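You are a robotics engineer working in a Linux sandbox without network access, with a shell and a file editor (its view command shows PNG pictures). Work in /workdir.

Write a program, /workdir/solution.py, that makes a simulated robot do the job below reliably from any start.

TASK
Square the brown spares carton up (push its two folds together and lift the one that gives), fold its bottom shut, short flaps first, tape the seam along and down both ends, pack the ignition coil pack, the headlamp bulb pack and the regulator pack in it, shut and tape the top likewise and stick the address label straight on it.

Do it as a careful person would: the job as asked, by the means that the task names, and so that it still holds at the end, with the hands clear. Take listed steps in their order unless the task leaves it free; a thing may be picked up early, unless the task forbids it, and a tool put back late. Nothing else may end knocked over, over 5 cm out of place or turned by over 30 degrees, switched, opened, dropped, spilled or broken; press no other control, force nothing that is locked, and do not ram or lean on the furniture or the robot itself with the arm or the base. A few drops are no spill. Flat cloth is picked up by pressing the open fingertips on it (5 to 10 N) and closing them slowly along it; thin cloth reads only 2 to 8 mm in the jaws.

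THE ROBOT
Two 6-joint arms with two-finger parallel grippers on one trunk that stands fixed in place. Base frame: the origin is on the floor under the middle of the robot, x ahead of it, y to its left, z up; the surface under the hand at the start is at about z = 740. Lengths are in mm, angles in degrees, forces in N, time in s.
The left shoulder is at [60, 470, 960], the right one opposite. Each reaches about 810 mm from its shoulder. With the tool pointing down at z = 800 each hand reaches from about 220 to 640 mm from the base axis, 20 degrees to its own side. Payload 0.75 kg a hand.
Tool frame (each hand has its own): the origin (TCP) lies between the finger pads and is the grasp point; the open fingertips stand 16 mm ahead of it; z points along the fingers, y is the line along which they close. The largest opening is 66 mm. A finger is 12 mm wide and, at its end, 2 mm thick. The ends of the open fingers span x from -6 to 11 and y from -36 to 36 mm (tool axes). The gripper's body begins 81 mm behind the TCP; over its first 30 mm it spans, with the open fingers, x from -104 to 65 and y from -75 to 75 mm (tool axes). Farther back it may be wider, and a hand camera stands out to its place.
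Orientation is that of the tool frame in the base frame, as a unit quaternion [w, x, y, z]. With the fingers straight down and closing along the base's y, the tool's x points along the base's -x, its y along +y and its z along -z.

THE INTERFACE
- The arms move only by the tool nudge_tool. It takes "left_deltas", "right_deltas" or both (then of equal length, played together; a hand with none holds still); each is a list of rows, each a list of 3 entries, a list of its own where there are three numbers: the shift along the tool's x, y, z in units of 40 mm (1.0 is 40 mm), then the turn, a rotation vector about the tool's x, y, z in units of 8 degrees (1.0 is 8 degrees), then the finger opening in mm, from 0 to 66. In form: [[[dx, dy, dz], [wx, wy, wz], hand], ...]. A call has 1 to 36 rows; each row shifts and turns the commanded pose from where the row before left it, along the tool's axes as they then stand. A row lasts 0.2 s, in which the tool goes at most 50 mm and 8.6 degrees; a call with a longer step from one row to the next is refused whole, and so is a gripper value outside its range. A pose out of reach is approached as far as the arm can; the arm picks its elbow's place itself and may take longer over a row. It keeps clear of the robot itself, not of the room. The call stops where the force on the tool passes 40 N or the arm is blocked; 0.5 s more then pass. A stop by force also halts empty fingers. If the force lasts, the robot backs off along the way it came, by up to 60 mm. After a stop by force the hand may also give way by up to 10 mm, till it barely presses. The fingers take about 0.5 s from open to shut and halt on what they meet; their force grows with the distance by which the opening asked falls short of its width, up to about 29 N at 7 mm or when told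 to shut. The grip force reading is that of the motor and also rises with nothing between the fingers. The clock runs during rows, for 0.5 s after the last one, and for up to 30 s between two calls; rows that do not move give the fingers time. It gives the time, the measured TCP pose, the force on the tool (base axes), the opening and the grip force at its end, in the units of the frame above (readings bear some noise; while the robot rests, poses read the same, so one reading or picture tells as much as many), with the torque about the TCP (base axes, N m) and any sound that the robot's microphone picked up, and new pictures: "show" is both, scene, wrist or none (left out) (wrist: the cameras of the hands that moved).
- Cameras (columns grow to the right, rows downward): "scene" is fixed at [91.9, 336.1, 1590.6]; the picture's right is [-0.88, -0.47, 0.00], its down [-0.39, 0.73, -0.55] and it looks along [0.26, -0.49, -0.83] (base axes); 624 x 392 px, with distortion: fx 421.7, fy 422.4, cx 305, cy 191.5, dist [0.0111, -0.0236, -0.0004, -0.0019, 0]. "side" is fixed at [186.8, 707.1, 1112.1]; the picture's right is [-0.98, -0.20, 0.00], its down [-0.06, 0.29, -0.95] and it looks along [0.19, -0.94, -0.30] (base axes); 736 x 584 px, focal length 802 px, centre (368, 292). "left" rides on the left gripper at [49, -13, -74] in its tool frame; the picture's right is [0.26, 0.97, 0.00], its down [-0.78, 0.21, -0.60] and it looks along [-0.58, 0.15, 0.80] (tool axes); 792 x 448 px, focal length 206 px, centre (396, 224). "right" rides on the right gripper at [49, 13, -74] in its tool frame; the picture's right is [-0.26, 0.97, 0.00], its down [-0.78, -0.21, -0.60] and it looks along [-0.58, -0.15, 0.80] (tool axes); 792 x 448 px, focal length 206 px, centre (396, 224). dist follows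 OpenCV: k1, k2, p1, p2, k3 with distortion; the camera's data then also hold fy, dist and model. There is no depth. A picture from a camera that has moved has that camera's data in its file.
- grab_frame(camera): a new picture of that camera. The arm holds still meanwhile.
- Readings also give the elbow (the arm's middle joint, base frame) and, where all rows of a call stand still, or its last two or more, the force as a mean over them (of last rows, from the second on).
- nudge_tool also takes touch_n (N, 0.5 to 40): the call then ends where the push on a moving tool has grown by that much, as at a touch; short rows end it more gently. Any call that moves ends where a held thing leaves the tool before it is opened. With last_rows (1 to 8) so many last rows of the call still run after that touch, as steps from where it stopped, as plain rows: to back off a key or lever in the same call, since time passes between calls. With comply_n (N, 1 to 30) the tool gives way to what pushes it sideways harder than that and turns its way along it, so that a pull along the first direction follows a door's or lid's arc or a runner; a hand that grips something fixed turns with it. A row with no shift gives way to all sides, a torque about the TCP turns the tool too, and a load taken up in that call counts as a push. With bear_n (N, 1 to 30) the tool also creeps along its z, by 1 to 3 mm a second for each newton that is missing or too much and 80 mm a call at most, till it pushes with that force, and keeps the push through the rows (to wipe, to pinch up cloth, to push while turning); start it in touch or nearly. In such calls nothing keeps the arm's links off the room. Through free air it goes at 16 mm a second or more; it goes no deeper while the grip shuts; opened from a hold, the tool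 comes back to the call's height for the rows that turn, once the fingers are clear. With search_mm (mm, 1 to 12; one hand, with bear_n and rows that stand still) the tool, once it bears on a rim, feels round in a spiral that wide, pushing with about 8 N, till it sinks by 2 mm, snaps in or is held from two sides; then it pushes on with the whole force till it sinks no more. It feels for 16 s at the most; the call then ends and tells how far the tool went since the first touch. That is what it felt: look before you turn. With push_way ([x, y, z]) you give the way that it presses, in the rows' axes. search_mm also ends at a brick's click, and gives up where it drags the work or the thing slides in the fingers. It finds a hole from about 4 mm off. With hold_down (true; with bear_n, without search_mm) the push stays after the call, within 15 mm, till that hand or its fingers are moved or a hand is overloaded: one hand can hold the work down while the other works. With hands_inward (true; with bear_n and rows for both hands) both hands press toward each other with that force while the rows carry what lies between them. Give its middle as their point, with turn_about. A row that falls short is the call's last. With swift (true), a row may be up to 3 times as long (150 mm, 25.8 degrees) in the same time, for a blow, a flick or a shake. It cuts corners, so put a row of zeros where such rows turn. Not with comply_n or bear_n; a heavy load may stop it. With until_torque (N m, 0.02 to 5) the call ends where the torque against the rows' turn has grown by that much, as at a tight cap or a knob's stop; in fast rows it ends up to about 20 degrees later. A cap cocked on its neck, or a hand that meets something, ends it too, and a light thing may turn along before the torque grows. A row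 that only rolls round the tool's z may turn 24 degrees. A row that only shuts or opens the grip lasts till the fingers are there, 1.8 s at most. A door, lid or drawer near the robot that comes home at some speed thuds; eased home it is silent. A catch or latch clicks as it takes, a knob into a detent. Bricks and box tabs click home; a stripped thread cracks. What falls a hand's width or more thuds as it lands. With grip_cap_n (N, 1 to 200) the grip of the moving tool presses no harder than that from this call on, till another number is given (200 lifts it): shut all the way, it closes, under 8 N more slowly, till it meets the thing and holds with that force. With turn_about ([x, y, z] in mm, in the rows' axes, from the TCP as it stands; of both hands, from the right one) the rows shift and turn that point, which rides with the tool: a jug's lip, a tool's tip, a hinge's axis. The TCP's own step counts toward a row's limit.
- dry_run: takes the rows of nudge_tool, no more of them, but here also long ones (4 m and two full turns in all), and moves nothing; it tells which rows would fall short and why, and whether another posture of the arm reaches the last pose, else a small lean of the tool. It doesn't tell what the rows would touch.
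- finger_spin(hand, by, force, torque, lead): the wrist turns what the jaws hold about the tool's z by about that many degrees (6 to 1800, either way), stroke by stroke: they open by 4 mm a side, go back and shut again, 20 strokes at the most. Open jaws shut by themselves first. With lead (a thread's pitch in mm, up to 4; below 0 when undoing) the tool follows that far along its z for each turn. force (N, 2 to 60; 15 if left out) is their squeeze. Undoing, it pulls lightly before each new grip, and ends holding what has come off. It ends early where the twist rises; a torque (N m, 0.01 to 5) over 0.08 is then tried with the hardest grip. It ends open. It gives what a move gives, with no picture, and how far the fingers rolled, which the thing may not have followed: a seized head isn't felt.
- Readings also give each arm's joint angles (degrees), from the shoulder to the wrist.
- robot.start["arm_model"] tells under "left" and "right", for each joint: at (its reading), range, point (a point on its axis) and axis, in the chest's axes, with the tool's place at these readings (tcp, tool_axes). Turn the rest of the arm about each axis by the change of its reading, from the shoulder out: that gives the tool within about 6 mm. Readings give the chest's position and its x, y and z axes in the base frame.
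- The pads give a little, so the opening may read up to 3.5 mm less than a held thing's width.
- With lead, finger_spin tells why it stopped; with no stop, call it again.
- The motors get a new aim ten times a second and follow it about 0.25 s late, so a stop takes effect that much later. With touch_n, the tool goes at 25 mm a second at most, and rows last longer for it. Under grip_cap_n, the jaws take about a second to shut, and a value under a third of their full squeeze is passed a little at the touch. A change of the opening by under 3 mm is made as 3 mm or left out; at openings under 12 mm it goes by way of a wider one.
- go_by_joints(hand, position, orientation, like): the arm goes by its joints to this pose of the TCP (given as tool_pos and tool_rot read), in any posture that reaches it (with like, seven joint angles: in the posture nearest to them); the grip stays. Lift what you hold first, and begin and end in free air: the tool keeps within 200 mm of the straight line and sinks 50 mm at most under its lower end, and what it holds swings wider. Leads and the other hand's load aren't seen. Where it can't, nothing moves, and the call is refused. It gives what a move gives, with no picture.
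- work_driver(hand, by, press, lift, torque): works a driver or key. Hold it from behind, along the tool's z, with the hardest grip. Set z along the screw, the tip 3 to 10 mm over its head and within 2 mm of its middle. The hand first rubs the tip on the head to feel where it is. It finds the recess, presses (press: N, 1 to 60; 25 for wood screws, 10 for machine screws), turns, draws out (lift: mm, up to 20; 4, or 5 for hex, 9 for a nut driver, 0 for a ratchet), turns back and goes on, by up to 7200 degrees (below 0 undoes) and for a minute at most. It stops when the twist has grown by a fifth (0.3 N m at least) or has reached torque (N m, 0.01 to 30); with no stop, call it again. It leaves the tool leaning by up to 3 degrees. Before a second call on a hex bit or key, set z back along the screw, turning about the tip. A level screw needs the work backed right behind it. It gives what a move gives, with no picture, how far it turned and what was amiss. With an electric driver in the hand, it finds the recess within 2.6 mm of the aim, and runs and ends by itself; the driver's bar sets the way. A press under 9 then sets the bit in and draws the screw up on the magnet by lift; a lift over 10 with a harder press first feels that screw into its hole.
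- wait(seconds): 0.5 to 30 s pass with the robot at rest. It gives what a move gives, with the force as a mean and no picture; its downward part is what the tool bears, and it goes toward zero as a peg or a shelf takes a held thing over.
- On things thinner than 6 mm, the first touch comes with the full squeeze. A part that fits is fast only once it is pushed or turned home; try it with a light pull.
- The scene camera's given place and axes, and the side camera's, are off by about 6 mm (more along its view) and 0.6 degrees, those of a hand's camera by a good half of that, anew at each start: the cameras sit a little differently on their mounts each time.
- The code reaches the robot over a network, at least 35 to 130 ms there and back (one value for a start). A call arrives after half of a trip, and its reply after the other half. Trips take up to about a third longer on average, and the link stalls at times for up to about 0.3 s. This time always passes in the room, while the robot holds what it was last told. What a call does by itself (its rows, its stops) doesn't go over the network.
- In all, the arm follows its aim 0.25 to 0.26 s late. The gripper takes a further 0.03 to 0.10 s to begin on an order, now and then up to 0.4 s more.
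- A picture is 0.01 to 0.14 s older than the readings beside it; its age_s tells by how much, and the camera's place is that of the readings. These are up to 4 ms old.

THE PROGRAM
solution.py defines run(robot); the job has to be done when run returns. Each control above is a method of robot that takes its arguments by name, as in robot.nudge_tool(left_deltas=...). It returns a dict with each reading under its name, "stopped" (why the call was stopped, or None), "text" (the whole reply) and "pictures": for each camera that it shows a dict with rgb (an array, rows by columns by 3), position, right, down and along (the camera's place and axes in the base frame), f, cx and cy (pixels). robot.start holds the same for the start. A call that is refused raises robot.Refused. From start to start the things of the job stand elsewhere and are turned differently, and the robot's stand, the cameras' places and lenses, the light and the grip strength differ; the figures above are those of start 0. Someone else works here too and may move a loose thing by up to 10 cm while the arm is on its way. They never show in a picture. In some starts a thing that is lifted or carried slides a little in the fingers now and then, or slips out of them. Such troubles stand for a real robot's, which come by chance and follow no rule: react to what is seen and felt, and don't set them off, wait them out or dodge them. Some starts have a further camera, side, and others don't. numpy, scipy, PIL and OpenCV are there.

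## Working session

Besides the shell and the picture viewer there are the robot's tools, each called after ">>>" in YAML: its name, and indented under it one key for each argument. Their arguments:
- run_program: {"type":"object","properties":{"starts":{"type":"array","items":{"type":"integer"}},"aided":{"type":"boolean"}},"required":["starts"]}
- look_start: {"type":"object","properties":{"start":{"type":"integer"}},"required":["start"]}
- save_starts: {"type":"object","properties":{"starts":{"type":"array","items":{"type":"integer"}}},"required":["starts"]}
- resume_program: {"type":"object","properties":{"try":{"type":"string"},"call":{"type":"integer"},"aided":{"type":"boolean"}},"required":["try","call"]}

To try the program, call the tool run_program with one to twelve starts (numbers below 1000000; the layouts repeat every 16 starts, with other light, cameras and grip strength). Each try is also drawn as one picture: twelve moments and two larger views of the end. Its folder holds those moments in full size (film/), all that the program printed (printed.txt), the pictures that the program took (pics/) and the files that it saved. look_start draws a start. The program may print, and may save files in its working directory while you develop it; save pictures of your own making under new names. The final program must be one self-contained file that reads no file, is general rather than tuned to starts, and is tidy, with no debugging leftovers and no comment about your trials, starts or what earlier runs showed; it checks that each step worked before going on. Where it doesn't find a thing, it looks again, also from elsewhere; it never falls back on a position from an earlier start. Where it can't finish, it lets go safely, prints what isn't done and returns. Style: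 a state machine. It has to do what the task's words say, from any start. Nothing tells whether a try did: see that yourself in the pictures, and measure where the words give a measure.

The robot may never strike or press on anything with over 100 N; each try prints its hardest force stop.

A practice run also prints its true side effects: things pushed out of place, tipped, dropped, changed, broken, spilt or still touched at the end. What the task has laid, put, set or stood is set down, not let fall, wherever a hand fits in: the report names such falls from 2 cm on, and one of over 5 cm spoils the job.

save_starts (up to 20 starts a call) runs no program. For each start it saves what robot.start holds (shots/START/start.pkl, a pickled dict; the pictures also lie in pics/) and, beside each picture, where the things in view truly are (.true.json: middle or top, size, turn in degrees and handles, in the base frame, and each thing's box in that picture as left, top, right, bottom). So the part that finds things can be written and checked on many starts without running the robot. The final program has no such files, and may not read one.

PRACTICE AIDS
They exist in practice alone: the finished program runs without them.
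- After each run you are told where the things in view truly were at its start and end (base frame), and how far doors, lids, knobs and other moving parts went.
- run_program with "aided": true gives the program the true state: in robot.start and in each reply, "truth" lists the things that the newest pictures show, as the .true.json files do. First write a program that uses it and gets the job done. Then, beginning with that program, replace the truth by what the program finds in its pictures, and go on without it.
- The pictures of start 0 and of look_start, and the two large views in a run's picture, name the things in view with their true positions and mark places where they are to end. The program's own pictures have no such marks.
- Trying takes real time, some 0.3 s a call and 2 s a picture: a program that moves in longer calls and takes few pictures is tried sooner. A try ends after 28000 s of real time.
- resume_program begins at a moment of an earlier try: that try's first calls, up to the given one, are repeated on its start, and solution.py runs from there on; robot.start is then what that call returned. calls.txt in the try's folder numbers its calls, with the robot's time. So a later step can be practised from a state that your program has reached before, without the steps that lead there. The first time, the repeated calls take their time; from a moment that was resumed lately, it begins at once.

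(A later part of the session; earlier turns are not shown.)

>>> run_program:
  starts: [0,2,3,4,5,6,7,8]
  aided: true

```text
start 0: the program ran to its end; ended at 812 s after 619 calls; force stops 0; side effects: none; picture: runs/101_start0/film.png
truly, at the start (base frame, mm): brown spares carton middle [387.0, -150.0, 742.0], turned -90.0 degrees; ignition coil pack middle [332.0, 198.0, 770.0], turned -90.0 degrees; brown spares carton inside top [342.0, -150.0, 818.0], turned -90.0 degrees; headlamp bulb pack middle [287.0, 90.0, 771.0], turned -90.0 degrees; regulator pack middle [377.0, 90.0, 767.0], turned -90.0 degrees; address label middle [506.0, 120.0, 815.0], turned -90.0 degrees; small goods board middle [332.0, 130.0, 744.0], turned -90.0 degrees; label feeder middle [532.0, 120.0, 777.0], turned -90.0 degrees; brown spares carton left bottom flap middle [302.0, -115.0, 748.0], turned to 0.0 degrees (shut 90.0, open 0.0); brown spares carton front bottom flap middle [298.0, -150.0, 742.0], turned to 0.0 degrees (shut 90.0, open 0.0); brown spares carton left wall middle [387.0, -115.0, 748.0], turned to 2.0 degrees (shut 90.0, open 0.0); brown spares carton left top flap middle [472.0, -115.0, 748.0], turned to 0.0 degrees (shut 90.0, open 0.0); brown spares carton back bottom flap middle [298.0, -300.0, 751.0], turned to 0.0 degrees (shut 90.0, open 0.0); brown spares carton back wall middle [387.0, -300.0, 751.0], turned to 178.0 degrees (shut 90.0, open 0.0); brown spares carton front top flap middle [476.0, -150.0, 742.0], turned to 0.0 degrees (shut 90.0, open 0.0); brown spares carton back top flap middle [476.0, -300.0, 751.0], turned to 0.0 degrees (shut 90.0, open 0.0)
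truly, at the end (base frame, mm): brown spares carton middle [330.0, -238.0, 792.0], turned 133.0 degrees; ignition coil pack middle [374.0, -156.0, 767.0], turned 133.0 degrees; address label middle [411.0, -158.0, 845.0], turned -137.0 degrees; brown spares carton front top flap middle [358.0, -212.0, 843.0], turned to 90.3 degrees (shut 90.0, open 0.0); red tape gun middle [423.0, -548.0, 769.0], turned 11.0 degrees; brown spares carton left top flap middle [433.0, -239.0, 837.0], turned to 93.0 degrees (shut 90.0, open 0.0); brown spares carton left wall middle [460.0, -266.0, 792.0], turned to 87.4 degrees (shut 90.0, open 0.0); brown spares carton back top flap middle [410.0, -155.0, 843.0], turned to 90.4 degrees (shut 90.0, open 0.0); brown spares carton right top flap middle [335.0, -128.0, 835.0], turned to 96.0 degrees (shut 90.0, open 0.0)
truly, parts that move: brown spares carton left bottom flap turns from 90 (shut) to 0 (open) degrees: 0 at the start, 0 to 172 on the way, 89.7 at the end; brown spares carton front bottom flap turns from 90 (shut) to 0 (open) degrees: 0 at the start, -0.4 to 90.5 on the way, 90 at the end; brown spares carton left wall turns from 90 (shut) to 0 (open) degrees: 2 at the start, 2 to 135 on the way, 87.4 at the end; brown spares carton left top flap turns from 90 (shut) to 0 (open) degrees: 0 at the start, 0 to 172 on the way, 93 at the end; brown spares carton back bottom flap turns from 90 (shut) to 0 (open) degrees: 0 at the start, -8.8 to 90.5 on the way, 90 at the end; brown spares carton back wall turns from 90 (shut) to 0 (open) degrees: 178 at the start, 45 to 178 on the way, 92.6 at the end; brown spares carton front top flap turns from 90 (shut) to 0 (open) degrees: 0 at the start, -1.8 to 90.4 on the way, 90.3 at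 the end; brown spares carton back top flap turns from 90 (shut) to 0 (open) degrees: 0 at the start, -2.2 to 90.5 on the way, 90.4 at the end

start 2: the program did not end by itself; ended at 39 s after 18 calls; force stops 0; side effects: none; picture: runs/101_start2/film.png
truly, at the start (base frame, mm): brown spares carton middle [412.0, -101.0, 742.0], turned -97.0 degrees; ignition coil pack middle [395.0, 219.0, 770.0], turned -92.0 degrees; brown spares carton inside top [367.0, -96.0, 818.0], turned -97.0 degrees; headlamp bulb pack middle [345.0, 113.0, 771.0], turned -92.0 degrees; regulator pack middle [435.0, 109.0, 767.0], turned -92.0 degrees; address label middle [591.0, 197.0, 815.0], turned -118.0 degrees; brown spares carton front bottom flap middle [324.0, -90.0, 742.0], turned to 0.0 degrees (shut 90.0, open 0.0); brown spares carton left bottom flap middle [332.0, -56.0, 748.0], turned to 0.0 degrees (shut 90.0, open 0.0); small goods board middle [392.0, 151.0, 744.0], turned -92.0 degrees; brown spares carton left wall middle [416.0, -66.0, 748.0], turned to 2.0 degrees (shut 90.0, open 0.0); brown spares carton back bottom flap middle [305.0, -239.0, 751.0], turned to 0.0 degrees (shut 90.0, open 0.0); brown spares carton back wall middle [393.0, -250.0, 751.0], turned to 178.0 degrees (shut 90.0, open 0.0); brown spares carton left top flap middle [500.0, -77.0, 748.0], turned to 0.0 degrees (shut 90.0, open 0.0); brown spares carton front top flap middle [500.0, -112.0, 742.0], turned to 0.0 degrees (shut 90.0, open 0.0); brown spares carton back top flap middle [482.0, -261.0, 751.0], turned to 0.0 degrees (shut 90.0, open 0.0); label feeder middle [614.0, 185.0, 777.0], turned -118.0 degrees
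truly, at the end (base frame, mm): brown spares carton middle [412.0, -101.0, 742.0], turned -97.0 degrees; ignition coil pack middle [395.0, 219.0, 770.0], turned -92.0 degrees; brown spares carton inside top [367.0, -96.0, 818.0], turned -97.0 degrees; headlamp bulb pack middle [345.0, 113.0, 771.0], turned -92.0 degrees; regulator pack middle [435.0, 109.0, 767.0], turned -92.0 degrees; address label middle [591.0, 197.0, 815.0], turned -118.0 degrees; red tape gun middle [474.0, -526.0, 769.0], turned 16.0 degrees; small goods board middle [392.0, 151.0, 744.0], turned -92.0 degrees; brown spares carton right wall middle [389.0, -285.0, 744.0], turned to 2.0 degrees (shut 90.0, open 0.0); brown spares carton right top flap middle [473.0, -295.0, 744.0], turned to -0.0 degrees (shut 90.0, open 0.0); label feeder middle [614.0, 185.0, 777.0], turned -118.0 degrees; brown spares carton right bottom flap middle [305.0, -274.0, 744.0], turned to -0.0 degrees (shut 90.0, open 0.0); brown spares carton back wall middle [393.0, -250.0, 751.0], turned to 178.0 degrees (shut 90.0, open 0.0); brown spares carton back top flap middle [482.0, -261.0, 751.0], turned to 0.0 degrees (shut 90.0, open 0.0); brown spares carton back bottom flap middle [305.0, -239.0, 751.0], turned to 0.0 degrees (shut 90.0, open 0.0); brown spares carton left bottom flap middle [332.0, -56.0, 748.0], turned to 0.0 degrees (shut 90.0, open 0.0)
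truly, parts that move: brown spares carton front bottom flap turns from 90 (shut) to 0 (open) degrees: 0 at the start, 0 to 0 on the way, 0 at the end; brown spares carton left bottom flap turns from 90 (shut) to 0 (open) degrees: 0 at the start, 0 to 0 on the way, 0 at the end; brown spares carton left wall turns from 90 (shut) to 0 (open) degrees: 2 at the start, 2 to 2 on the way, 2 at the end; brown spares carton back bottom flap turns from 90 (shut) to 0 (open) degrees: 0 at the start, 0 to 0 on the way, 0 at the end; brown spares carton back wall turns from 90 (shut) to 0 (open) degrees: 178 at the start, 178 to 178 on the way, 178 at the end; brown spares carton left top flap turns from 90 (shut) to 0 (open) degrees: 0 at the start, 0 to 0 on the way, 0 at the end; brown spares carton front top flap turns from 90 (shut) to 0 (open) degrees: 0 at the start, 0 to 0 on the way, 0 at the end; brown spares carton back top flap turns from 90 (shut) to 0 (open) degrees: 0 at the start, 0 to 0 on the way, 0 at the end

start 3: the program ran to its end; ended at 704 s after 527 calls; force stops 1, the hardest at 46 N; side effects: pk carton right top is still touched; picture: runs/101_start3/film.png
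truly, at the start (base frame, mm): brown spares carton middle [432.0, -141.0, 742.0], turned -85.0 degrees; ignition coil pack middle [382.0, 248.0, 770.0], turned -90.0 degrees; brown spares carton inside top [388.0, -145.0, 818.0], turned -85.0 degrees; headlamp bulb pack middle [337.0, 140.0, 771.0], turned -90.0 degrees; regulator pack middle [427.0, 140.0, 767.0], turned -90.0 degrees; address label middle [590.0, 170.0, 815.0], turned -83.0 degrees; brown spares carton back bottom flap middle [356.0, -298.0, 751.0], turned to 0.0 degrees (shut 90.0, open 0.0); brown spares carton back wall middle [445.0, -291.0, 751.0], turned to 178.0 degrees (shut 90.0, open 0.0); brown spares carton front bottom flap middle [344.0, -149.0, 742.0], turned to 0.0 degrees (shut 90.0, open 0.0); brown spares carton left bottom flap middle [345.0, -113.0, 748.0], turned to 0.0 degrees (shut 90.0, open 0.0); brown spares carton left wall middle [430.0, -106.0, 748.0], turned to 2.0 degrees (shut 90.0, open 0.0); small goods board middle [382.0, 180.0, 744.0], turned -90.0 degrees; brown spares carton back top flap middle [533.0, -283.0, 751.0], turned to 0.0 degrees (shut 90.0, open 0.0); brown spares carton front top flap middle [521.0, -134.0, 742.0], turned to 0.0 degrees (shut 90.0, open 0.0); brown spares carton left top flap middle [514.0, -99.0, 748.0], turned to 0.0 degrees (shut 90.0, open 0.0); label feeder middle [616.0, 173.0, 777.0], turned -83.0 degrees
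truly, at the end (base frame, mm): brown spares carton middle [322.0, -233.0, 792.0], turned 133.0 degrees; headlamp bulb pack middle [407.0, -179.0, 769.0], turned 44.0 degrees; regulator pack middle [389.0, -158.0, 808.0], turned -136.0 degrees; address label middle [590.0, 170.0, 815.0], turned -83.0 degrees; brown spares carton right top flap middle [327.0, -123.0, 837.0], turned to 92.5 degrees (shut 90.0, open 0.0); brown spares carton right wall middle [300.0, -96.0, 792.0], turned to 87.4 degrees (shut 90.0, open 0.0); brown spares carton back top flap middle [431.0, -124.0, 881.0], turned to -1.4 degrees (shut 90.0, open 0.0); brown spares carton front top flap middle [321.0, -233.0, 881.0], turned to -0.4 degrees (shut 90.0, open 0.0); brown spares carton back wall middle [430.0, -124.0, 792.0], turned to 92.6 degrees (shut 90.0, open 0.0); brown spares carton back bottom flap middle [402.0, -150.0, 742.0], turned to 90.2 degrees (shut 90.0, open 0.0); brown spares carton front bottom flap middle [350.0, -207.0, 742.0], turned to 90.2 degrees (shut 90.0, open 0.0); brown spares carton left top flap middle [425.0, -234.0, 835.0], turned to 95.8 degrees (shut 90.0, open 0.0); brown spares carton left bottom flap middle [425.0, -234.0, 746.0], turned to 89.9 degrees (shut 90.0, open 0.0); brown spares carton left wall middle [452.0, -261.0, 792.0], turned to 87.4 degrees (shut 90.0, open 0.0); small goods board middle [382.0, 180.0, 744.0], turned -90.0 degrees; label feeder middle [616.0, 173.0, 777.0], turned -83.0 degrees
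truly, parts that move: brown spares carton back bottom flap turns from 90 (shut) to 0 (open) degrees: 0 at the start, -7.4 to 90.6 on the way, 90.2 at the end; brown spares carton back wall turns from 90 (shut) to 0 (open) degrees: 178 at the start, 45 to 178 on the way, 92.6 at the end; brown spares carton front bottom flap turns from 90 (shut) to 0 (open) degrees: 0 at the start, -0.8 to 90.6 on the way, 90.2 at the end; brown spares carton left bottom flap turns from 90 (shut) to 0 (open) degrees: 0 at the start, 0 to 172 on the way, 89.9 at the end; brown spares carton left wall turns from 90 (shut) to 0 (open) degrees: 2 at the start, 2 to 135 on the way, 87.4 at the end; brown spares carton back top flap turns from 90 (shut) to 0 (open) degrees: 0 at the start, -4.3 to 2.3 on the way, -1.4 at the end; brown spares carton front top flap turns from 90 (shut) to 0 (open) degrees: 0 at the start, -2 to 2.1 on the way, -0.4 at the end; brown spares carton left top flap turns from 90 (shut) to 0 (open) degrees: 0 at the start, 0 to 172 on the way, 95.8 at the end

start 4: the program ran to its end; ended at 678 s after 497 calls; force stops 1, the hardest at 47 N; side effects: pk carton right top is still touched; picture: runs/101_start4/film.png
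truly, at the start (base frame, mm): brown spares carton middle [420.0, -65.0, 742.0], turned -81.0 degrees; ignition coil pack middle [370.0, 322.0, 770.0], turned -104.0 degrees; brown spares carton inside top [376.0, -72.0, 818.0], turned -81.0 degrees; headlamp bulb pack middle [300.0, 229.0, 771.0], turned -104.0 degrees; regulator pack middle [387.0, 207.0, 767.0], turned -104.0 degrees; address label middle [534.0, 213.0, 815.0], turned -111.0 degrees; brown spares carton left bottom flap middle [331.0, -44.0, 748.0], turned to 0.0 degrees (shut 90.0, open 0.0); brown spares carton front bottom flap middle [333.0, -79.0, 742.0], turned to 0.0 degrees (shut 90.0, open 0.0); small goods board middle [353.0, 256.0, 744.0], turned -104.0 degrees; brown spares carton left wall middle [415.0, -31.0, 748.0], turned to 2.0 degrees (shut 90.0, open 0.0); brown spares carton back bottom flap middle [355.0, -227.0, 751.0], turned to 0.0 degrees (shut 90.0, open 0.0); label feeder middle [558.0, 204.0, 777.0], turned -111.0 degrees; brown spares carton back wall middle [443.0, -214.0, 751.0], turned to 178.0 degrees (shut 90.0, open 0.0); brown spares carton left top flap middle [499.0, -18.0, 748.0], turned to 0.0 degrees (shut 90.0, open 0.0); brown spares carton front top flap middle [508.0, -52.0, 742.0], turned to 0.0 degrees (shut 90.0, open 0.0); brown spares carton back top flap middle [531.0, -200.0, 751.0], turned to 0.0 degrees (shut 90.0, open 0.0)
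truly, at the end (base frame, mm): brown spares carton middle [368.0, -294.0, 792.0], turned 153.0 degrees; ignition coil pack middle [378.0, -202.0, 768.0], turned -26.0 degrees; brown spares carton inside top [403.0, -226.0, 748.0], turned 153.0 degrees; headlamp bulb pack middle [426.0, -218.0, 768.0], turned -116.0 degrees; regulator pack middle [406.0, -208.0, 808.0], turned -114.0 degrees; address label middle [534.0, 213.0, 815.0], turned -111.0 degrees; brown spares carton right top flap middle [308.0, -177.0, 876.0], turned to 12.5 degrees (shut 90.0, open 0.0); brown spares carton right wall middle [301.0, -173.0, 792.0], turned to 87.4 degrees (shut 90.0, open 0.0); brown spares carton right bottom flap middle [335.0, -189.0, 746.0], turned to 89.9 degrees (shut 90.0, open 0.0); brown spares carton back top flap middle [432.0, -156.0, 881.0], turned to 2.1 degrees (shut 90.0, open 0.0); brown spares carton back wall middle [432.0, -154.0, 792.0], turned to 92.6 degrees (shut 90.0, open 0.0); brown spares carton front top flap middle [369.0, -294.0, 881.0], turned to 0.7 degrees (shut 90.0, open 0.0); brown spares carton front bottom flap middle [386.0, -260.0, 742.0], turned to 90.2 degrees (shut 90.0, open 0.0); brown spares carton left bottom flap middle [465.0, -259.0, 746.0], turned to 89.9 degrees (shut 90.0, open 0.0); brown spares carton left top flap middle [497.0, -273.0, 877.0], turned to 5.7 degrees (shut 90.0, open 0.0); brown spares carton left wall middle [500.0, -275.0, 792.0], turned to 87.4 degrees (shut 90.0, open 0.0)
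truly, parts that move: brown spares carton left bottom flap turns from 90 (shut) to 0 (open) degrees: 0 at the start, 0 to 172 on the way, 89.9 at the end; brown spares carton front bottom flap turns from 90 (shut) to 0 (open) degrees: 0 at the start, 0 to 90.5 on the way, 90.2 at the end; brown spares carton left wall turns from 90 (shut) to 0 (open) degrees: 2 at the start, 2 to 135 on the way, 87.4 at the end; brown spares carton back bottom flap turns from 90 (shut) to 0 (open) degrees: 0 at the start, -7.8 to 90.5 on the way, 90.2 at the end; brown spares carton back wall turns from 90 (shut) to 0 (open) degrees: 178 at the start, 45 to 178 on the way, 92.6 at the end; brown spares carton left top flap turns from 90 (shut) to 0 (open) degrees: 0 at the start, -37.8 to 5.7 on the way, 5.7 at the end; brown spares carton front top flap turns from 90 (shut) to 0 (open) degrees: 0 at the start, -2.8 to 1.5 on the way, 0.7 at the end; brown spares carton back top flap turns from 90 (shut) to 0 (open) degrees: 0 at the start, -1 to 17.3 on the way, 2.1 at the end

start 5: the program ran to its end; ended at 648 s after 491 calls; force stops 1, the hardest at 46 N; side effects: pk carton right top is still touched; picture: runs/101_start5/film.png
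truly, at the start (base frame, mm): brown spares carton middle [457.0, -121.0, 742.0], turned -85.0 degrees; ignition coil pack middle [398.0, 261.0, 770.0], turned -96.0 degrees; brown spares carton inside top [413.0, -125.0, 818.0], turned -85.0 degrees; headlamp bulb pack middle [342.0, 158.0, 771.0], turned -96.0 degrees; regulator pack middle [431.0, 149.0, 767.0], turned -96.0 degrees; address label middle [582.0, 211.0, 815.0], turned -98.0 degrees; brown spares carton left bottom flap middle [369.0, -94.0, 748.0], turned to 0.0 degrees (shut 90.0, open 0.0); brown spares carton front bottom flap middle [369.0, -129.0, 742.0], turned to 0.0 degrees (shut 90.0, open 0.0); brown spares carton back bottom flap middle [382.0, -279.0, 751.0], turned to 0.0 degrees (shut 90.0, open 0.0); brown spares carton left wall middle [454.0, -86.0, 748.0], turned to 2.0 degrees (shut 90.0, open 0.0); small goods board middle [391.0, 193.0, 744.0], turned -96.0 degrees; brown spares carton back wall middle [471.0, -271.0, 751.0], turned to 178.0 degrees (shut 90.0, open 0.0); brown spares carton left top flap middle [539.0, -79.0, 748.0], turned to 0.0 degrees (shut 90.0, open 0.0); brown spares carton front top flap middle [546.0, -113.0, 742.0], turned to 0.0 degrees (shut 90.0, open 0.0); brown spares carton back top flap middle [559.0, -262.0, 751.0], turned to 0.0 degrees (shut 90.0, open 0.0); label feeder middle [608.0, 207.0, 777.0], turned -98.0 degrees
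truly, at the end (base frame, mm): brown spares carton middle [315.0, -224.0, 792.0], turned 131.0 degrees; headlamp bulb pack middle [403.0, -174.0, 769.0], turned -139.0 degrees; regulator pack middle [383.0, -157.0, 808.0], turned -137.0 degrees; address label middle [582.0, 211.0, 815.0], turned -98.0 degrees; brown spares carton right top flap middle [322.0, -114.0, 837.0], turned to 92.5 degrees (shut 90.0, open 0.0); brown spares carton right wall middle [296.0, -87.0, 792.0], turned to 87.5 degrees (shut 90.0, open 0.0); brown spares carton back top flap middle [426.0, -117.0, 881.0], turned to -1.3 degrees (shut 90.0, open 0.0); brown spares carton back wall middle [426.0, -117.0, 792.0], turned to 92.5 degrees (shut 90.0, open 0.0); brown spares carton front top flap middle [314.0, -224.0, 881.0], turned to -1.4 degrees (shut 90.0, open 0.0); brown spares carton front bottom flap middle [343.0, -198.0, 742.0], turned to 90.2 degrees (shut 90.0, open 0.0); brown spares carton left top flap middle [418.0, -227.0, 831.0], turned to 103.0 degrees (shut 90.0, open 0.0); brown spares carton left bottom flap middle [418.0, -227.0, 746.0], turned to 89.9 degrees (shut 90.0, open 0.0); brown spares carton left wall middle [444.0, -254.0, 792.0], turned to 87.5 degrees (shut 90.0, open 0.0); small goods board middle [391.0, 193.0, 744.0], turned -96.0 degrees; red tape gun middle [461.0, -468.0, 769.0], turned 19.0 degrees; label feeder middle [608.0, 207.0, 777.0], turned -98.0 degrees
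truly, parts that move: brown spares carton left bottom flap turns from 90 (shut) to 0 (open) degrees: 0 at the start, 0 to 172 on the way, 89.9 at the end; brown spares carton front bottom flap turns from 90 (shut) to 0 (open) degrees: 0 at the start, 0 to 90.5 on the way, 90.2 at the end; brown spares carton back bottom flap turns from 90 (shut) to 0 (open) degrees: 0 at the start, -8.5 to 90.7 on the way, 90.3 at the end; brown spares carton left wall turns from 90 (shut) to 0 (open) degrees: 2 at the start, 2 to 135 on the way, 87.5 at the end; brown spares carton back wall turns from 90 (shut) to 0 (open) degrees: 178 at the start, 45 to 178 on the way, 92.5 at the end; brown spares carton left top flap turns from 90 (shut) to 0 (open) degrees: 0 at the start, 0 to 172 on the way, 103 at the end; brown spares carton front top flap turns from 90 (shut) to 0 (open) degrees: 0 at the start, -3.6 to 1.6 on the way, -1.4 at the end; brown spares carton back top flap turns from 90 (shut) to 0 (open) degrees: 0 at the start, -2.9 to 1.8 on the way, -1.3 at the end

start 6: the program ran to its end; ended at 371 s after 252 calls; force stops 0; side effects: pk carton is still touched; pk carton back is still touched; picture: runs/101_start6/film.png
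truly, at the start (base frame, mm): brown spares carton middle [407.0, -105.0, 742.0], turned -111.0 degrees; ignition coil pack middle [332.0, 248.0, 770.0], turned -90.0 degrees; brown spares carton inside top [365.0, -89.0, 818.0], turned -111.0 degrees; headlamp bulb pack middle [287.0, 140.0, 771.0], turned -90.0 degrees; regulator pack middle [377.0, 140.0, 767.0], turned -90.0 degrees; address label middle [493.0, 209.0, 815.0], turned -74.0 degrees; brown spares carton front bottom flap middle [324.0, -73.0, 742.0], turned to 0.0 degrees (shut 90.0, open 0.0); brown spares carton left bottom flap middle [340.0, -42.0, 748.0], turned to 0.0 degrees (shut 90.0, open 0.0); brown spares carton left wall middle [420.0, -72.0, 748.0], turned to 2.0 degrees (shut 90.0, open 0.0); brown spares carton back bottom flap middle [271.0, -214.0, 751.0], turned to 0.0 degrees (shut 90.0, open 0.0); brown spares carton back wall middle [354.0, -245.0, 751.0], turned to 178.0 degrees (shut 90.0, open 0.0); brown spares carton left top flap middle [499.0, -102.0, 748.0], turned to 0.0 degrees (shut 90.0, open 0.0); brown spares carton front top flap middle [490.0, -136.0, 742.0], turned to 0.0 degrees (shut 90.0, open 0.0); small goods board middle [332.0, 180.0, 744.0], turned -90.0 degrees; brown spares carton back top flap middle [437.0, -276.0, 751.0], turned to 0.0 degrees (shut 90.0, open 0.0); label feeder middle [518.0, 216.0, 777.0], turned -74.0 degrees
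truly, at the end (base frame, mm): brown spares carton middle [381.0, -252.0, 808.0], turned 167.0 degrees; ignition coil pack middle [332.0, 248.0, 770.0], turned -90.0 degrees; brown spares carton inside top [398.0, -179.0, 760.0], turned 167.0 degrees; headlamp bulb pack middle [287.0, 140.0, 771.0], turned -90.0 degrees; regulator pack middle [377.0, 140.0, 767.0], turned -90.0 degrees; address label middle [493.0, 209.0, 815.0], turned -74.0 degrees; brown spares carton back top flap middle [409.0, -98.0, 890.0], turned to 1.2 degrees (shut 90.0, open 0.0); brown spares carton back wall middle [409.0, -101.0, 801.0], turned to 92.6 degrees (shut 90.0, open 0.0); brown spares carton front top flap middle [381.0, -248.0, 896.0], turned to -0.3 degrees (shut 90.0, open 0.0); brown spares carton front bottom flap middle [389.0, -217.0, 756.0], turned to 90.6 degrees (shut 90.0, open 0.0); brown spares carton back bottom flap middle [400.0, -140.0, 753.0], turned to 90.6 degrees (shut 90.0, open 0.0); brown spares carton left bottom flap middle [467.0, -196.0, 767.0], turned to 102.9 degrees (shut 90.0, open 0.0); brown spares carton right bottom flap middle [322.0, -160.0, 765.0], turned to 102.4 degrees (shut 90.0, open 0.0); brown spares carton right top flap middle [286.0, -148.0, 888.0], turned to -0.0 degrees (shut 90.0, open 0.0); brown spares carton right wall middle [286.0, -151.0, 803.0], turned to 87.4 degrees (shut 90.0, open 0.0); brown spares carton left wall middle [504.0, -202.0, 805.0], turned to 87.4 degrees (shut 90.0, open 0.0)
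truly, parts that move: brown spares carton front bottom flap turns from 90 (shut) to 0 (open) degrees: 0 at the start, -1.2 to 90.7 on the way, 90.6 at the end; brown spares carton left bottom flap turns from 90 (shut) to 0 (open) degrees: 0 at the start, 0 to 172 on the way, 102.9 at the end; brown spares carton left wall turns from 90 (shut) to 0 (open) degrees: 2 at the start, 2 to 135 on the way, 87.4 at the end; brown spares carton back bottom flap turns from 90 (shut) to 0 (open) degrees: 0 at the start, -8.4 to 90.7 on the way, 90.6 at the end; brown spares carton back wall turns from 90 (shut) to 0 (open) degrees: 178 at the start, 45 to 178 on the way, 92.6 at the end; brown spares carton left top flap turns from 90 (shut) to 0 (open) degrees: 0 at the start, 0 to 0 on the way, 0 at the end; brown spares carton front top flap turns from 90 (shut) to 0 (open) degrees: 0 at the start, -4.9 to 2.4 on the way, -0.3 at the end; brown spares carton back top flap turns from 90 (shut) to 0 (open) degrees: 0 at the start, -1.2 to 2.1 on the way, 1.2 at the end

start 7: the program ran to its end; ended at 916 s after 664 calls; force stops 0; side effects: none; picture: runs/101_start7/film.png
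truly, at the start (base frame, mm): brown spares carton middle [447.0, -124.0, 742.0], turned -87.0 degrees; ignition coil pack middle [340.0, 198.0, 770.0], turned -8.0 degrees; brown spares carton inside top [402.0, -126.0, 818.0], turned -87.0 degrees; headlamp bulb pack middle [441.0, 138.0, 771.0], turned -8.0 degrees; regulator pack middle [453.0, 227.0, 767.0], turned -8.0 degrees; address label middle [590.0, 185.0, 815.0], turned -63.0 degrees; small goods board middle [408.0, 188.0, 744.0], turned -8.0 degrees; brown spares carton left bottom flap middle [361.0, -93.0, 748.0], turned to 0.0 degrees (shut 90.0, open 0.0); brown spares carton front bottom flap middle [358.0, -128.0, 742.0], turned to 0.0 degrees (shut 90.0, open 0.0); brown spares carton back bottom flap middle [365.0, -278.0, 751.0], turned to 0.0 degrees (shut 90.0, open 0.0); brown spares carton left wall middle [445.0, -89.0, 748.0], turned to 2.0 degrees (shut 90.0, open 0.0); brown spares carton back wall middle [454.0, -274.0, 751.0], turned to 178.0 degrees (shut 90.0, open 0.0); label feeder middle [613.0, 197.0, 777.0], turned -63.0 degrees; brown spares carton left top flap middle [530.0, -85.0, 748.0], turned to 0.0 degrees (shut 90.0, open 0.0); brown spares carton front top flap middle [536.0, -120.0, 742.0], turned to 0.0 degrees (shut 90.0, open 0.0); brown spares carton back top flap middle [543.0, -269.0, 751.0], turned to 0.0 degrees (shut 90.0, open 0.0)
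truly, at the end (base frame, mm): brown spares carton middle [323.0, -246.0, 792.0], turned 132.0 degrees; ignition coil pack middle [368.0, -167.0, 767.0], turned -47.0 degrees; address label middle [406.0, -169.0, 845.0], turned -138.0 degrees; brown spares carton front top flap middle [352.0, -220.0, 843.0], turned to 90.4 degrees (shut 90.0, open 0.0); brown spares carton left top flap middle [426.0, -248.0, 835.0], turned to 96.4 degrees (shut 90.0, open 0.0); red tape gun middle [484.0, -461.0, 769.0], turned 36.0 degrees; brown spares carton left wall middle [453.0, -276.0, 792.0], turned to 87.4 degrees (shut 90.0, open 0.0); brown spares carton back top flap middle [405.0, -164.0, 843.0], turned to 90.4 degrees (shut 90.0, open 0.0); brown spares carton right top flap middle [330.0, -136.0, 836.0], turned to 94.7 degrees (shut 90.0, open 0.0); small goods board middle [408.0, 188.0, 744.0], turned -8.0 degrees; brown spares carton right wall middle [304.0, -109.0, 792.0], turned to 87.4 degrees (shut 90.0, open 0.0)
truly, parts that move: brown spares carton left bottom flap turns from 90 (shut) to 0 (open) degrees: 0 at the start, 0 to 172 on the way, 89.7 at the end; brown spares carton front bottom flap turns from 90 (shut) to 0 (open) degrees: 0 at the start, -0.6 to 90.5 on the way, 90 at the end; brown spares carton back bottom flap turns from 90 (shut) to 0 (open) degrees: 0 at the start, -8.5 to 90.5 on the way, 90 at the end; brown spares carton left wall turns from 90 (shut) to 0 (open) degrees: 2 at the start, 2 to 135 on the way, 87.4 at the end; brown spares carton back wall turns from 90 (shut) to 0 (open) degrees: 178 at the start, 45 to 178 on the way, 92.6 at the end; brown spares carton left top flap turns from 90 (shut) to 0 (open) degrees: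 0 at the start, 0 to 172 on the way, 96.4 at the end; brown spares carton front top flap turns from 90 (shut) to 0 (open) degrees: 0 at the start, -3.1 to 90.5 on the way, 90.4 at the end; brown spares carton back top flap turns from 90 (shut) to 0 (open) degrees: 0 at the start, -2.8 to 90.4 on the way, 90.4 at the end

start 8: the program ran to its end; ended at 594 s after 470 calls; force stops 1, the hardest at 46 N; side effects: pk carton right top is still touched; picture: runs/101_start8/film.png
truly, at the start (base frame, mm): brown spares carton middle [386.0, -200.0, 742.0], turned -93.0 degrees; ignition coil pack middle [346.0, 240.0, 770.0], turned -97.0 degrees; brown spares carton inside top [341.0, -197.0, 818.0], turned -93.0 degrees; headlamp bulb pack middle [288.0, 138.0, 771.0], turned -97.0 degrees; regulator pack middle [378.0, 127.0, 767.0], turned -97.0 degrees; address label middle [508.0, 98.0, 815.0], turned -115.0 degrees; small goods board middle [338.0, 172.0, 744.0], turned -97.0 degrees; brown spares carton left bottom flap middle [303.0, -160.0, 748.0], turned to 0.0 degrees (shut 90.0, open 0.0); brown spares carton front bottom flap middle [297.0, -195.0, 742.0], turned to 0.0 degrees (shut 90.0, open 0.0); brown spares carton left wall middle [388.0, -165.0, 748.0], turned to 2.0 degrees (shut 90.0, open 0.0); label feeder middle [531.0, 87.0, 777.0], turned -115.0 degrees; brown spares carton left top flap middle [473.0, -170.0, 748.0], turned to 0.0 degrees (shut 90.0, open 0.0); brown spares carton back bottom flap middle [288.0, -344.0, 751.0], turned to 0.0 degrees (shut 90.0, open 0.0); brown spares carton front top flap middle [475.0, -205.0, 742.0], turned to 0.0 degrees (shut 90.0, open 0.0); brown spares carton back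 wall middle [377.0, -350.0, 751.0], turned to 178.0 degrees (shut 90.0, open 0.0); brown spares carton back top flap middle [466.0, -355.0, 751.0], turned to 0.0 degrees (shut 90.0, open 0.0)
truly, at the end (base frame, mm): brown spares carton middle [319.0, -239.0, 792.0], turned 133.0 degrees; headlamp bulb pack middle [402.0, -184.0, 768.0], turned -135.0 degrees; regulator pack middle [385.0, -166.0, 808.0], turned -136.0 degrees; address label middle [508.0, 98.0, 815.0], turned -115.0 degrees; brown spares carton right top flap middle [325.0, -130.0, 839.0], turned to 90.9 degrees (shut 90.0, open 0.0); brown spares carton right wall middle [298.0, -103.0, 792.0], turned to 87.4 degrees (shut 90.0, open 0.0); brown spares carton back top flap middle [428.0, -130.0, 881.0], turned to -1.3 degrees (shut 90.0, open 0.0); brown spares carton front top flap middle [318.0, -240.0, 881.0], turned to -1.4 degrees (shut 90.0, open 0.0); brown spares carton back wall middle [428.0, -130.0, 792.0], turned to 92.6 degrees (shut 90.0, open 0.0); brown spares carton back bottom flap middle [400.0, -156.0, 742.0], turned to 90.2 degrees (shut 90.0, open 0.0); brown spares carton front bottom flap middle [347.0, -213.0, 742.0], turned to 90.2 degrees (shut 90.0, open 0.0); brown spares carton left top flap middle [423.0, -241.0, 831.0], turned to 102.7 degrees (shut 90.0, open 0.0); brown spares carton left bottom flap middle [422.0, -240.0, 746.0], turned to 89.9 degrees (shut 90.0, open 0.0); brown spares carton left wall middle [449.0, -267.0, 792.0], turned to 87.4 degrees (shut 90.0, open 0.0); label feeder middle [531.0, 87.0, 777.0], turned -115.0 degrees; small goods board middle [338.0, 172.0, 744.0], turned -97.0 degrees
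truly, parts that move: brown spares carton left bottom flap turns from 90 (shut) to 0 (open) degrees: 0 at the start, 0 to 172 on the way, 89.9 at the end; brown spares carton front bottom flap turns from 90 (shut) to 0 (open) degrees: 0 at the start, -1.3 to 90.4 on the way, 90.2 at the end; brown spares carton left wall turns from 90 (shut) to 0 (open) degrees: 2 at the start, 2 to 135 on the way, 87.4 at the end; brown spares carton left top flap turns from 90 (shut) to 0 (open) degrees: 0 at the start, 0 to 172 on the way, 102.7 at the end; brown spares carton back bottom flap turns from 90 (shut) to 0 (open) degrees: 0 at the start, -8.6 to 90.4 on the way, 90.2 at the end; brown spares carton front top flap turns from 90 (shut) to 0 (open) degrees: 0 at the start, -3.8 to 1.8 on the way, -1.4 at the end; brown spares carton back wall turns from 90 (shut) to 0 (open) degrees: 178 at the start, 45 to 178 on the way, 92.6 at the end; brown spares carton back top flap turns from 90 (shut) to 0 (open) degrees: 0 at the start, -3.9 to 2.7 on the way, -1.3 at the end
```

```bash
cd /workdir; for s in 2 3 4 5 6 8; do echo "#$s"; grep -v -E '^   (T|found|held)|rip' runs/101_start$s/log.txt | tail -7 | cut -c1-200; tail -3 runs/101_start$s/printed.txt| cut -c1-300; done; ls runs/101_start2
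```

```text
#2
== survey call 0 t=0 real=0
#3
== spread call 465 t=632 real=948
== short_flaps call 483 t=651 real=973
== crease_short call 504 t=674 real=1007
  STOP 514 stopped in row 8 (right hand): the held thing left the tool; the commanded pose is now the measured one
  STOP 525 stopped in row 16 (right hand): the force on the tool passed its limit at 46 N (the readings are from after the stop); the commanded pose is now the m
crease_short: stopped in row 16 (right hand): the force on the tool passed its limit at 46 N (the readings are from after the stop); the commanded pose is now the measured one
== end call 527 t=704 real=1049
#4
== pack call 431 t=595 real=903
== spread call 431 t=595 real=903
== short_flaps call 449 t=614 real=932
== crease_short call 474 t=645 real=976
  STOP 495 stopped in row 16 (right hand): the force on the tool passed its limit at 47 N (the readings are from after the stop); the commanded pose is now the m
crease_short: stopped in row 16 (right hand): the force on the tool passed its limit at 47 N (the readings are from after the stop); the commanded pose is now the measured one
== end call 497 t=678 real=1018
#5
== spread call 429 t=576 real=871
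== short_flaps call 447 t=593 real=897
== crease_short call 468 t=613 real=928
  STOP 478 stopped in row 8 (right hand): the held thing left the tool; the commanded pose is now the measured one
  STOP 489 stopped in row 15 (right hand): the force on the tool passed its limit at 46 N (the readings are from after the stop); the commanded pose is now the m
crease_short: stopped in row 15 (right hand): the force on the tool passed its limit at 46 N (the readings are from after the stop); the commanded pose is now the measured one
== end call 491 t=647 real=976
#6
== cut call 198 t=292 real=488
   >> 204 heard: snap
== put_gun call 206 t=302 real=504
== swing call 224 t=328 real=548
== flip call 237 t=349 real=574
flip: the right hand cannot reach [ 367. -270.  817.]
== end call 252 t=371 real=610
#8
== spread call 408 t=522 real=822
== short_flaps call 426 t=541 real=850
== crease_short call 447 t=562 real=881
  STOP 457 stopped in row 8 (right hand): the held thing left the tool; the commanded pose is now the measured one
  STOP 468 stopped in row 16 (right hand): the force on the tool passed its limit at 46 N (the readings are from after the stop); the commanded pose is now the m
crease_short: stopped in row 16 (right hand): the force on the tool passed its limit at 46 N (the readings are from after the stop); the commanded pose is now the measured one
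== end call 470 t=594 real=934
calls.txt
film
film.png
log.txt
p10_left.pkl
p11_right.pkl
p13_left.pkl
p14_right.pkl
p17_left.pkl
p18_right.pkl
p2_scene.pkl
p4_left.pkl
p5_right.pkl
p7_left.pkl
p8_right.pkl
pics
printed.txt
solution.py
```

```bash
cd /workdir && cat runs/101_start2/printed.txt | head; tail -3 runs/101_start2/calls.txt; ls -la runs/101_start2 | head -8; free -m; nproc; dmesg 2>/dev/null | tail -3; cat /sys/fs/cgroup/memory.max /sys/fs/cgroup/memory.events 2>/dev/null; for s in 0 3 4 5 6 7 8; do grep -E '^== (draw_near|survey)' runs/101_start$s/log.txt | tr '\n' ' '; echo; done
```

```text
16 38.8 s nudge_tool
17 38.9 s grab_frame
18 39.0 s grab_frame
total 12536
drwxr-xr-x   4 agent agent    4096 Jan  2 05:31 .
drwxr-xr-x 117 agent agent    4096 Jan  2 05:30 ..
-rw-r--r--   1 agent agent     367 Jan  1  1970 calls.txt
drwxr-xr-x   2 agent agent    4096 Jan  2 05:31 film
-rw-r--r--   1 agent agent 1303443 Jan  1  1970 film.png
-rw-r--r--   1 agent agent      28 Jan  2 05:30 log.txt
-rw-r--r--   1 agent agent 1067994 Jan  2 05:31 p10_left.pkl
               total        used        free      shared  buff/cache   available
Mem:            3984         367        2820          13        1035        3617
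Swap:              0           0           0
2
== survey call 0 t=0 real=0 == draw_near call 16 t=36 real=78 
== survey call 0 t=0 real=0 == draw_near call 16 t=38 real=75 
== survey call 0 t=0 real=0 == draw_near call 16 t=39 real=78 
== survey call 0 t=0 real=0 == draw_near call 16 t=37 real=72 
== survey call 0 t=0 real=0 == draw_near call 16 t=37 real=76 
== survey call 0 t=0 real=0 == draw_near call 16 t=38 real=80 
== survey call 0 t=0 real=0 == draw_near call 16 t=37 real=76 
```

```bash
cd /workdir && for s in 3 5 8; do echo "#$s"; sed -n '/== spread/,$p' runs/101_start$s/log.txt | sed -n '/== crease_short/,$p' | grep -v STOP | cut -c1-170 | sed 's/ B [-0-9/]* / /'; done
```

```text
#3
== crease_short call 504 t=674 real=1007
   found 507 [378.1, -187.9, -46.7, 92.9, -1.2, 0.4, 39.1, 50.7] [0.8 0.8] 0.63
   T  c 374 -189 792 l 133/0 hz 1.00 th 87 T 0/-1/41/47 | l e 2 1 -4 f -1 1 1 g66 r e -1 -1 0 f 1 1 0 g66
   T  c 374 -189 792 l 133/0 hz 1.00 th 87 T 0/-1/129/47 | l e 1 1 2 f 0 -1 -1 g66 r e 0 0 2 f 1 1 -6 g46
   T  c 371 -185 792 l 133/0 hz 1.00 th 87 T 0/-1/163/47 | l e 0 1 3 f 1 -1 -2 g66 r e 0 0 0 f 0 0 -2 g12
   T d1 c 370 -183 792 l 133/0 hz 1.00 th 87 T 0/-1/172/47 | l e 1 2 2 f 0 -2 -2 g66 r e 0 -1 0 f 0 0 -2 g7
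   T  c 371 -184 792 l 133/0 hz 1.00 th 87 T 0/-1/136/47 | l e 1 2 2 f 0 -2 -2 g66 r e 2 0 0 f -1 1 -1 g46
   T  c 371 -184 792 l 133/0 hz 1.00 th 87 T 0/-1/96/47 | l e 1 2 2 f 0 -2 -2 g66 r e 0 -2 -2 f -1 0 2 g46
crease_short: stopped in row 16 (right hand): the force on the tool passed its limit at 46 N (the readings are from after the stop); the commanded pose is now the measure
   T tr2 c 376 -178 792 l 133/0 hz 1.00 th 87 T 0/-1/96/92 | l e 0 0 0 f 0 -1 -1 g66 r e 0 0 0 f 0 0 -2 g46
== end call 527 t=704 real=1049
#5
== crease_short call 468 t=613 real=928
   found 471 [367.2, -182.6, -49.3, 92.7, -1.2, 2.1, 39.8, 44.7] [0.8 0.8] 0.67
   T  c 370 -181 792 l 132/0 hz 1.00 th 88 T -2/-1/41/47 | l e 0 0 -4 f 0 -1 1 g66 r e -1 -2 1 f 2 1 -2 g66
   T  c 370 -181 792 l 132/0 hz 1.00 th 88 T -2/-1/129/47 | l e -1 0 3 f 1 -1 -2 g66 r e 1 -1 1 f -1 0 -4 g46
   T  c 367 -177 792 l 132/0 hz 1.00 th 88 T -2/-1/165/47 | l e -1 0 4 f 1 -2 -2 g66 r e 0 0 0 f 0 0 -2 g12
   T d1 c 366 -176 792 l 132/0 hz 1.00 th 88 T -2/-1/172/47 | l e -1 0 4 f 1 -1 -2 g66 r e 0 0 0 f 0 0 -2 g8
   T  c 366 -176 792 l 132/0 hz 1.00 th 88 T -2/-1/135/47 | l e -1 0 4 f 1 -1 -2 g66 r e 1 0 -1 f -1 0 1 g46
   T  c 366 -176 792 l 132/0 hz 1.00 th 88 T -1/-1/103/47 | l e -1 0 4 f 1 -1 -2 g66 r e -2 0 -1 f -1 0 2 g46
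crease_short: stopped in row 15 (right hand): the force on the tool passed its limit at 46 N (the readings are from after the stop); the commanded pose is now the measure
   T tr1 c 370 -171 792 l 131/-0 hz 1.00 th 88 T -1/-1/103/92 | l e 0 0 0 f 0 -1 -1 g66 r e 0 0 0 f 0 0 -2 g46
== end call 491 t=647 real=976
#8
== crease_short call 447 t=562 real=881
   found 450 [376.8, -189.0, -45.9, 91.7, -1.1, 2.1, 40.1, 47.5] [0.8 0.8] 0.59
   T  c 373 -194 792 l 133/0 hz 1.00 th 87 T -1/-1/40/46 | l e 0 0 -3 f 1 -3 0 g66 r e -1 0 -1 f 1 0 1 g66
   T  c 373 -194 792 l 133/0 hz 1.00 th 87 T -1/-1/128/46 | l e 0 1 3 f 2 -3 -2 g66 r e 0 1 1 f 1 0 -5 g46
   T  c 371 -191 792 l 133/0 hz 1.00 th 87 T -1/-1/163/46 | l e 0 1 4 f 2 -3 -2 g66 r e 0 0 0 f 0 0 -2 g15
   T d1 c 370 -190 792 l 133/-0 hz 1.00 th 87 T -1/-1/172/46 | l e 0 1 4 f 2 -3 -2 g66 r e 0 -1 0 f 0 1 -2 g7
   T  c 370 -190 792 l 133/-0 hz 1.00 th 87 T -1/-1/135/46 | l e 0 0 3 f 1 -3 -2 g66 r e 2 -1 0 f 0 1 -2 g46
   T  c 370 -190 792 l 133/-0 hz 1.00 th 87 T -1/-1/103/46 | l e 0 0 3 f 1 -2 -2 g66 r e 1 -2 -1 f -1 0 2 g46
crease_short: stopped in row 16 (right hand): the force on the tool passed its limit at 46 N (the readings are from after the stop); the commanded pose is now the measure
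   T tr1 c 373 -185 792 l 133/-0 hz 1.00 th 87 T -1/-1/103/91 | l e 0 0 0 f 0 -1 -1 g66 r e 0 0 0 f 0 0 -2 g46
== end call 470 t=594 real=934
```

```bash
cd /workdir && echo '#4'; sed -n '/== spread/,$p' runs/101_start4/log.txt | grep -v STOP | cut -c1-170 | sed 's/ B [-0-9/]* / /' | head -24; echo '#6';  sed -n '/== swing/,$p' runs/101_start6/log.txt | grep -v STOP | cut -c1-170 | sed 's/ B [-0-9/]* / /'; for s in 0 3 4 5 7 8; do echo "#$s"; sed -n '/== swing/,/== shift_box/p' runs/101_start$s/log.txt | grep -E 'T  c|T w|T f0|T f3' | cut -c1-170 | sed 's/ B [-0-9/]* / /'; done
```

```text
#4
== spread call 431 t=595 real=903
   found 437 [372.2, -173.8, -46.4, 93.4, 1.6, 4.1, 4.4, -7.9] [1.1 1.1] 0.55
   T f4 c 372 -182 792 l 133/-0 hz 1.00 th 87 T 0/4/0/-1 | l e -3 1 -2 f 0 1 1 g66 r e 1 0 0 f 1 1 -1 g50
   T  c 372 -182 792 l 133/-0 hz 1.00 th 87 T 0/2/0/-1 | l e -3 -1 0 f 0 1 0 g66 r e 0 -2 -3 f 0 1 2 g3
   T r0 c 372 -182 793 l 133/-0 hz 1.00 th 87 T 0/-1/0/-1 | l e -3 0 0 f 0 1 0 g66 r e 0 -1 -4 f 0 1 -1 g4
   T  c 372 -182 792 l 133/-0 hz 1.00 th 87 T 0/2/0/-1 | l e -3 -1 0 f 0 1 0 g66 r e -3 3 -4 f 0 -1 2 g30
== short_flaps call 449 t=614 real=932
   found 454 [376.6, -175.1, -45.9, 92.2, 0.3, 4.8, 9.0, -10.0] [0.8 0.9] 0.38
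   found 458 [375.7, -174.2, -46.4, 92.5, 0.3, 1.6, 4.8, -4.9] [0.9 0.8] 0.54
   T  c 372 -182 792 l 133/-0 hz 1.00 th 87 T 0/2/0/-1 | l e 2 1 -2 f 0 0 0 g66 r e -2 0 3 f 2 3 -4 g66
   T s4 c 377 -182 795 l 137/-0 hz 1.00 th 87 T 0/2/-4/14 | l e -7 -3 0 f 6 -7 -2 g66 r e 7 -3 20 f -3 5 -18 g65
   T s6 c 398 -216 792 l 152/-0 hz 1.00 th 87 T 0/2/6/6 | l e -2 0 -1 f 3 -3 -2 g66 r e -7 9 2 f 2 -2 -1 g66
   T s9 c 398 -216 792 l 152/-0 hz 1.00 th 87 T 0/2/6/6 | l e 4 4 -6 f -1 0 1 g66 r e -6 7 -2 f 1 -2 1 g66
   T sh c 400 -224 792 l 153/-0 hz 1.00 th 87 T 1/2/6/6 | l e 0 2 0 f 3 -5 -6 g66 r e -1 1 1 f 2 1 -4 g66
== crease_short call 474 t=645 real=976
   found 477 [403.6, -218.7, -27.2, 91.6, 3.5, 1.7, 42.1, 49.1] [0.9 0.9] 0.42
   T  c 399 -224 792 l 153/-0 hz 1.00 th 87 T 1/2/4/6 | l e 2 2 -4 f 0 -2 1 g66 r e -1 0 -7 f 2 0 5 g66
   T  c 400 -224 792 l 153/0 hz 1.00 th 87 T 1/2/2/- | l e 2 1 3 f 1 -2 -2 g66 r e 12 -4 23 f 5 6 -25 g46
   T  c 403 -226 799 l 153/4 hz 1.00 th 87 T 1/2/0/- | l e 2 1 3 f 1 -2 -2 g66 r e 10 -1 22 f 4 4 -21 g11
   T d1 c 406 -227 803 l 153/6 hz 0.99 th 87 T 1/2/4/- | l e 2 1 4 f 1 -2 -2 g66 r e 11 -1 22 f 4 4 -21 g4
   T  c 400 -224 792 l 153/0 hz 1.00 th 87 T 1/2/2/- | l e 2 1 4 f 1 -2 -2 g66 r e 13 -4 23 f 2 5 -21 g46
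   T  c 400 -224 792 l 153/-0 hz 1.00 th 87 T 1/2/6/6 | l e 2 2 4 f 1 -3 -3 g66 r e 0 0 -4 f 0 0 3 g46
crease_short: stopped in row 16 (right hand): the force on the tool passed its limit at 47 N (the readings are from after the stop); the commanded pose is now the measure
   T tr1 c 400 -224 792 l 153/-0 hz 1.00 th 87 T 1/2/6/12 | l e 0 0 0 f 0 -1 -1 g66 r e 0 0 0 f 0 0 -2 g46
#6
== swing call 224 t=328 real=548
   found 230 [345.4, -167.9, -44.4, 88.3, 89.2, 88.9, 90.0, 90.0] [1. 1.] 0.46
   T  c 349 -166 866 l -45/0 hz -1.00 th 87 T -/0/0/0 | l e -6 -2 -4 f 0 2 1 g66 r e -1 -1 -1 f 0 1 1 g66
   T w c 392 -171 866 l -12/-0 hz -1.00 th 87 T -5/-/0/0 | l e -8 -6 1 f 1 -1 -5 g0 r e -1 -3 -1 f 3 2 -6 g0
== flip call 237 t=349 real=574
   found 241 [386.9, -176.6, -12.2, 86.7, 89.3, 88.7, 90.0, 90.0] [1.  0.8] 0.54
   T f0 c 392 -175 866 l -12/0 hz -1.00 th 87 T 0/2/-/0 | l e 0 1 -4 f 0 0 0 g66 r e 0 -2 -1 f 1 1 -1 g66
   T f1 c 396 -174 867 l -13/-0 hz -1.00 th 87 T 0/1/0/- | l e 2 -1 -1 f -3 -8 1 g0 r e 3 1 1 f 0 6 1 g66
   T f2 c 395 -176 804 l 167/-0 hz 1.00 th 87 T 0/1/-/0 | l e 0 -2 -1 f -1 -8 -1 g0 r e 3 0 2 f 0 7 0 g66
flip: the right hand cannot reach [ 367. -270.  817.]
   T tr1 c 395 -176 804 l 167/-0 hz 1.00 th 87 T 0/1/-/0 | l e 0 -2 -1 f -1 -8 -1 g0 r e 3 0 2 f 0 7 0 g66
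== end call 252 t=371 real=610
#0
   T  c 352 -170 866 l -45/-0 hz -1.00 th 87 T 2/0/0/- | l e -2 -1 -2 f 1 0 0 g66 r e -2 -2 -3 f 0 1 2 g66
   T w c 391 -178 866 l -7/0 hz -1.00 th 87 T -2/2/0/0 | l e 12 5 1 f -2 -7 -7 g0 r e 3 -7 0 f 1 3 -6 g0
   T f0 c 390 -178 866 l -7/0 hz -1.00 th 87 T -1/1/-/0 | l e 2 0 -2 f 0 0 0 g66 r e -1 1 0 f 0 -1 0 g66
   T f3 c 395 -177 793 l 173/-0 hz 1.00 th 87 T -1/1/0/0 | l e 1 -1 0 f -2 -7 0 g0 r e 3 1 2 f -1 7 -2 g66
#3
   T  c 335 -190 866 l -43/-0 hz -1.00 th 87 T 2/0/0/- | l e 0 -2 -1 f 0 -1 1 g66 r e -2 -2 -3 f 0 1 2 g66
   T w c 385 -182 866 l -6/-0 hz -1.00 th 87 T -2/-/0/0 | l e 9 6 0 f -1 -7 -8 g0 r e 4 -8 -2 f 1 4 -5 g0
   T f0 c 380 -178 866 l -4/0 hz -1.00 th 87 T -1/1/-/0 | l e 2 2 -2 f 0 -1 -1 g66 r e 0 1 -1 f 0 -1 0 g66
   T f3 c 378 -178 792 l 177/0 hz 1.00 th 87 T -1/1/0/0 | l e -2 -2 -1 f 0 -8 0 g0 r e 1 2 1 f -1 6 -1 g66
#4
   T  c 355 -188 866 l -44/-0 hz -1.00 th 87 T 2/0/0/- | l e -4 -2 -2 f 0 2 1 g66 r e -1 -2 -2 f 1 1 1 g66
   T w c 387 -81 865 l -4/-0 hz -1.00 th 87 T -3/-/0/0 | l e 7 9 0 f 1 -9 -10 g0 r e 0 -1 -2 f 0 2 -4 g0
   T f0 c 385 -85 866 l -2/-0 hz -1.00 th 87 T 0/5/0/- | l e 1 1 1 f 1 -2 -1 g66 r e 0 1 -1 f 0 -1 0 g66
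   T f3 c 392 -83 792 l 178/-0 hz 1.00 th 87 T 0/4/0/0 | l e 1 0 -2 f 0 -8 0 g0 r e 1 0 -1 f 0 9 -2 g66
#5
   T  c 350 -178 866 l -45/0 hz -1.00 th 88 T 2/-/0/0 | l e -3 -2 -1 f 1 0 0 g66 r e -1 -2 -1 f 1 2 0 g66
   T w c 391 -135 866 l -6/0 hz -1.00 th 88 T -4/-/0/0 | l e 12 7 2 f -2 -8 -9 g0 r e 3 -7 0 f 2 6 -7 g0
   T f0 c 392 -136 866 l -5/0 hz -1.00 th 88 T -2/1/-/0 | l e 3 0 0 f 1 -1 -1 g66 r e 0 0 1 f 0 0 0 g66
   T f3 c 392 -135 792 l 175/-0 hz 1.00 th 88 T -1/1/0/0 | l e 0 -2 0 f -1 -7 1 g0 r e 0 0 4 f 2 10 -4 g66
#7
   T  c 344 -180 866 l -45/-0 hz -1.00 th 87 T -/0/0/0 | l e -1 1 -5 f -1 2 2 g66 r e 0 -1 0 f 0 1 0 g66
   T w c 390 -123 866 l -5/0 hz -1.00 th 87 T -3/-/0/0 | l e 6 7 0 f 0 -7 -10 g0 r e 3 -3 -1 f 2 3 -6 g0
   T f0 c 389 -128 866 l -5/0 hz -1.00 th 87 T 0/0/-/0 | l e 1 0 -1 f 1 -1 -1 g66 r e 0 2 1 f -1 -2 0 g66
   T f3 c 386 -127 792 l 175/0 hz 1.00 th 87 T 0/0/0/0 | l e 0 -2 1 f -2 -7 1 g0 r e 2 2 1 f -1 7 -3 g66
#8
   T  c 343 -185 866 l -44/-0 hz -1.00 th 87 T 2/0/0/- | l e -3 -3 -4 f 0 2 1 g66 r e -2 -2 0 f 1 2 -2 g66
   T w c 387 -186 866 l -7/0 hz -1.00 th 87 T -1/3/0/0 | l e 8 4 -1 f -1 -7 -7 g0 r e 4 -9 -2 f -1 3 -4 g0
   T f0 c 386 -187 866 l -7/0 hz -1.00 th 87 T 0/2/-/0 | l e 1 2 -3 f 0 0 0 g66 r e 0 0 -1 f -1 -1 0 g66
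   T f3 c 388 -187 793 l 172/-0 hz 1.00 th 87 T 0/1/0/0 | l e -1 -5 3 f -2 -5 -1 g0 r e 2 1 0 f -1 6 -2 g66
```

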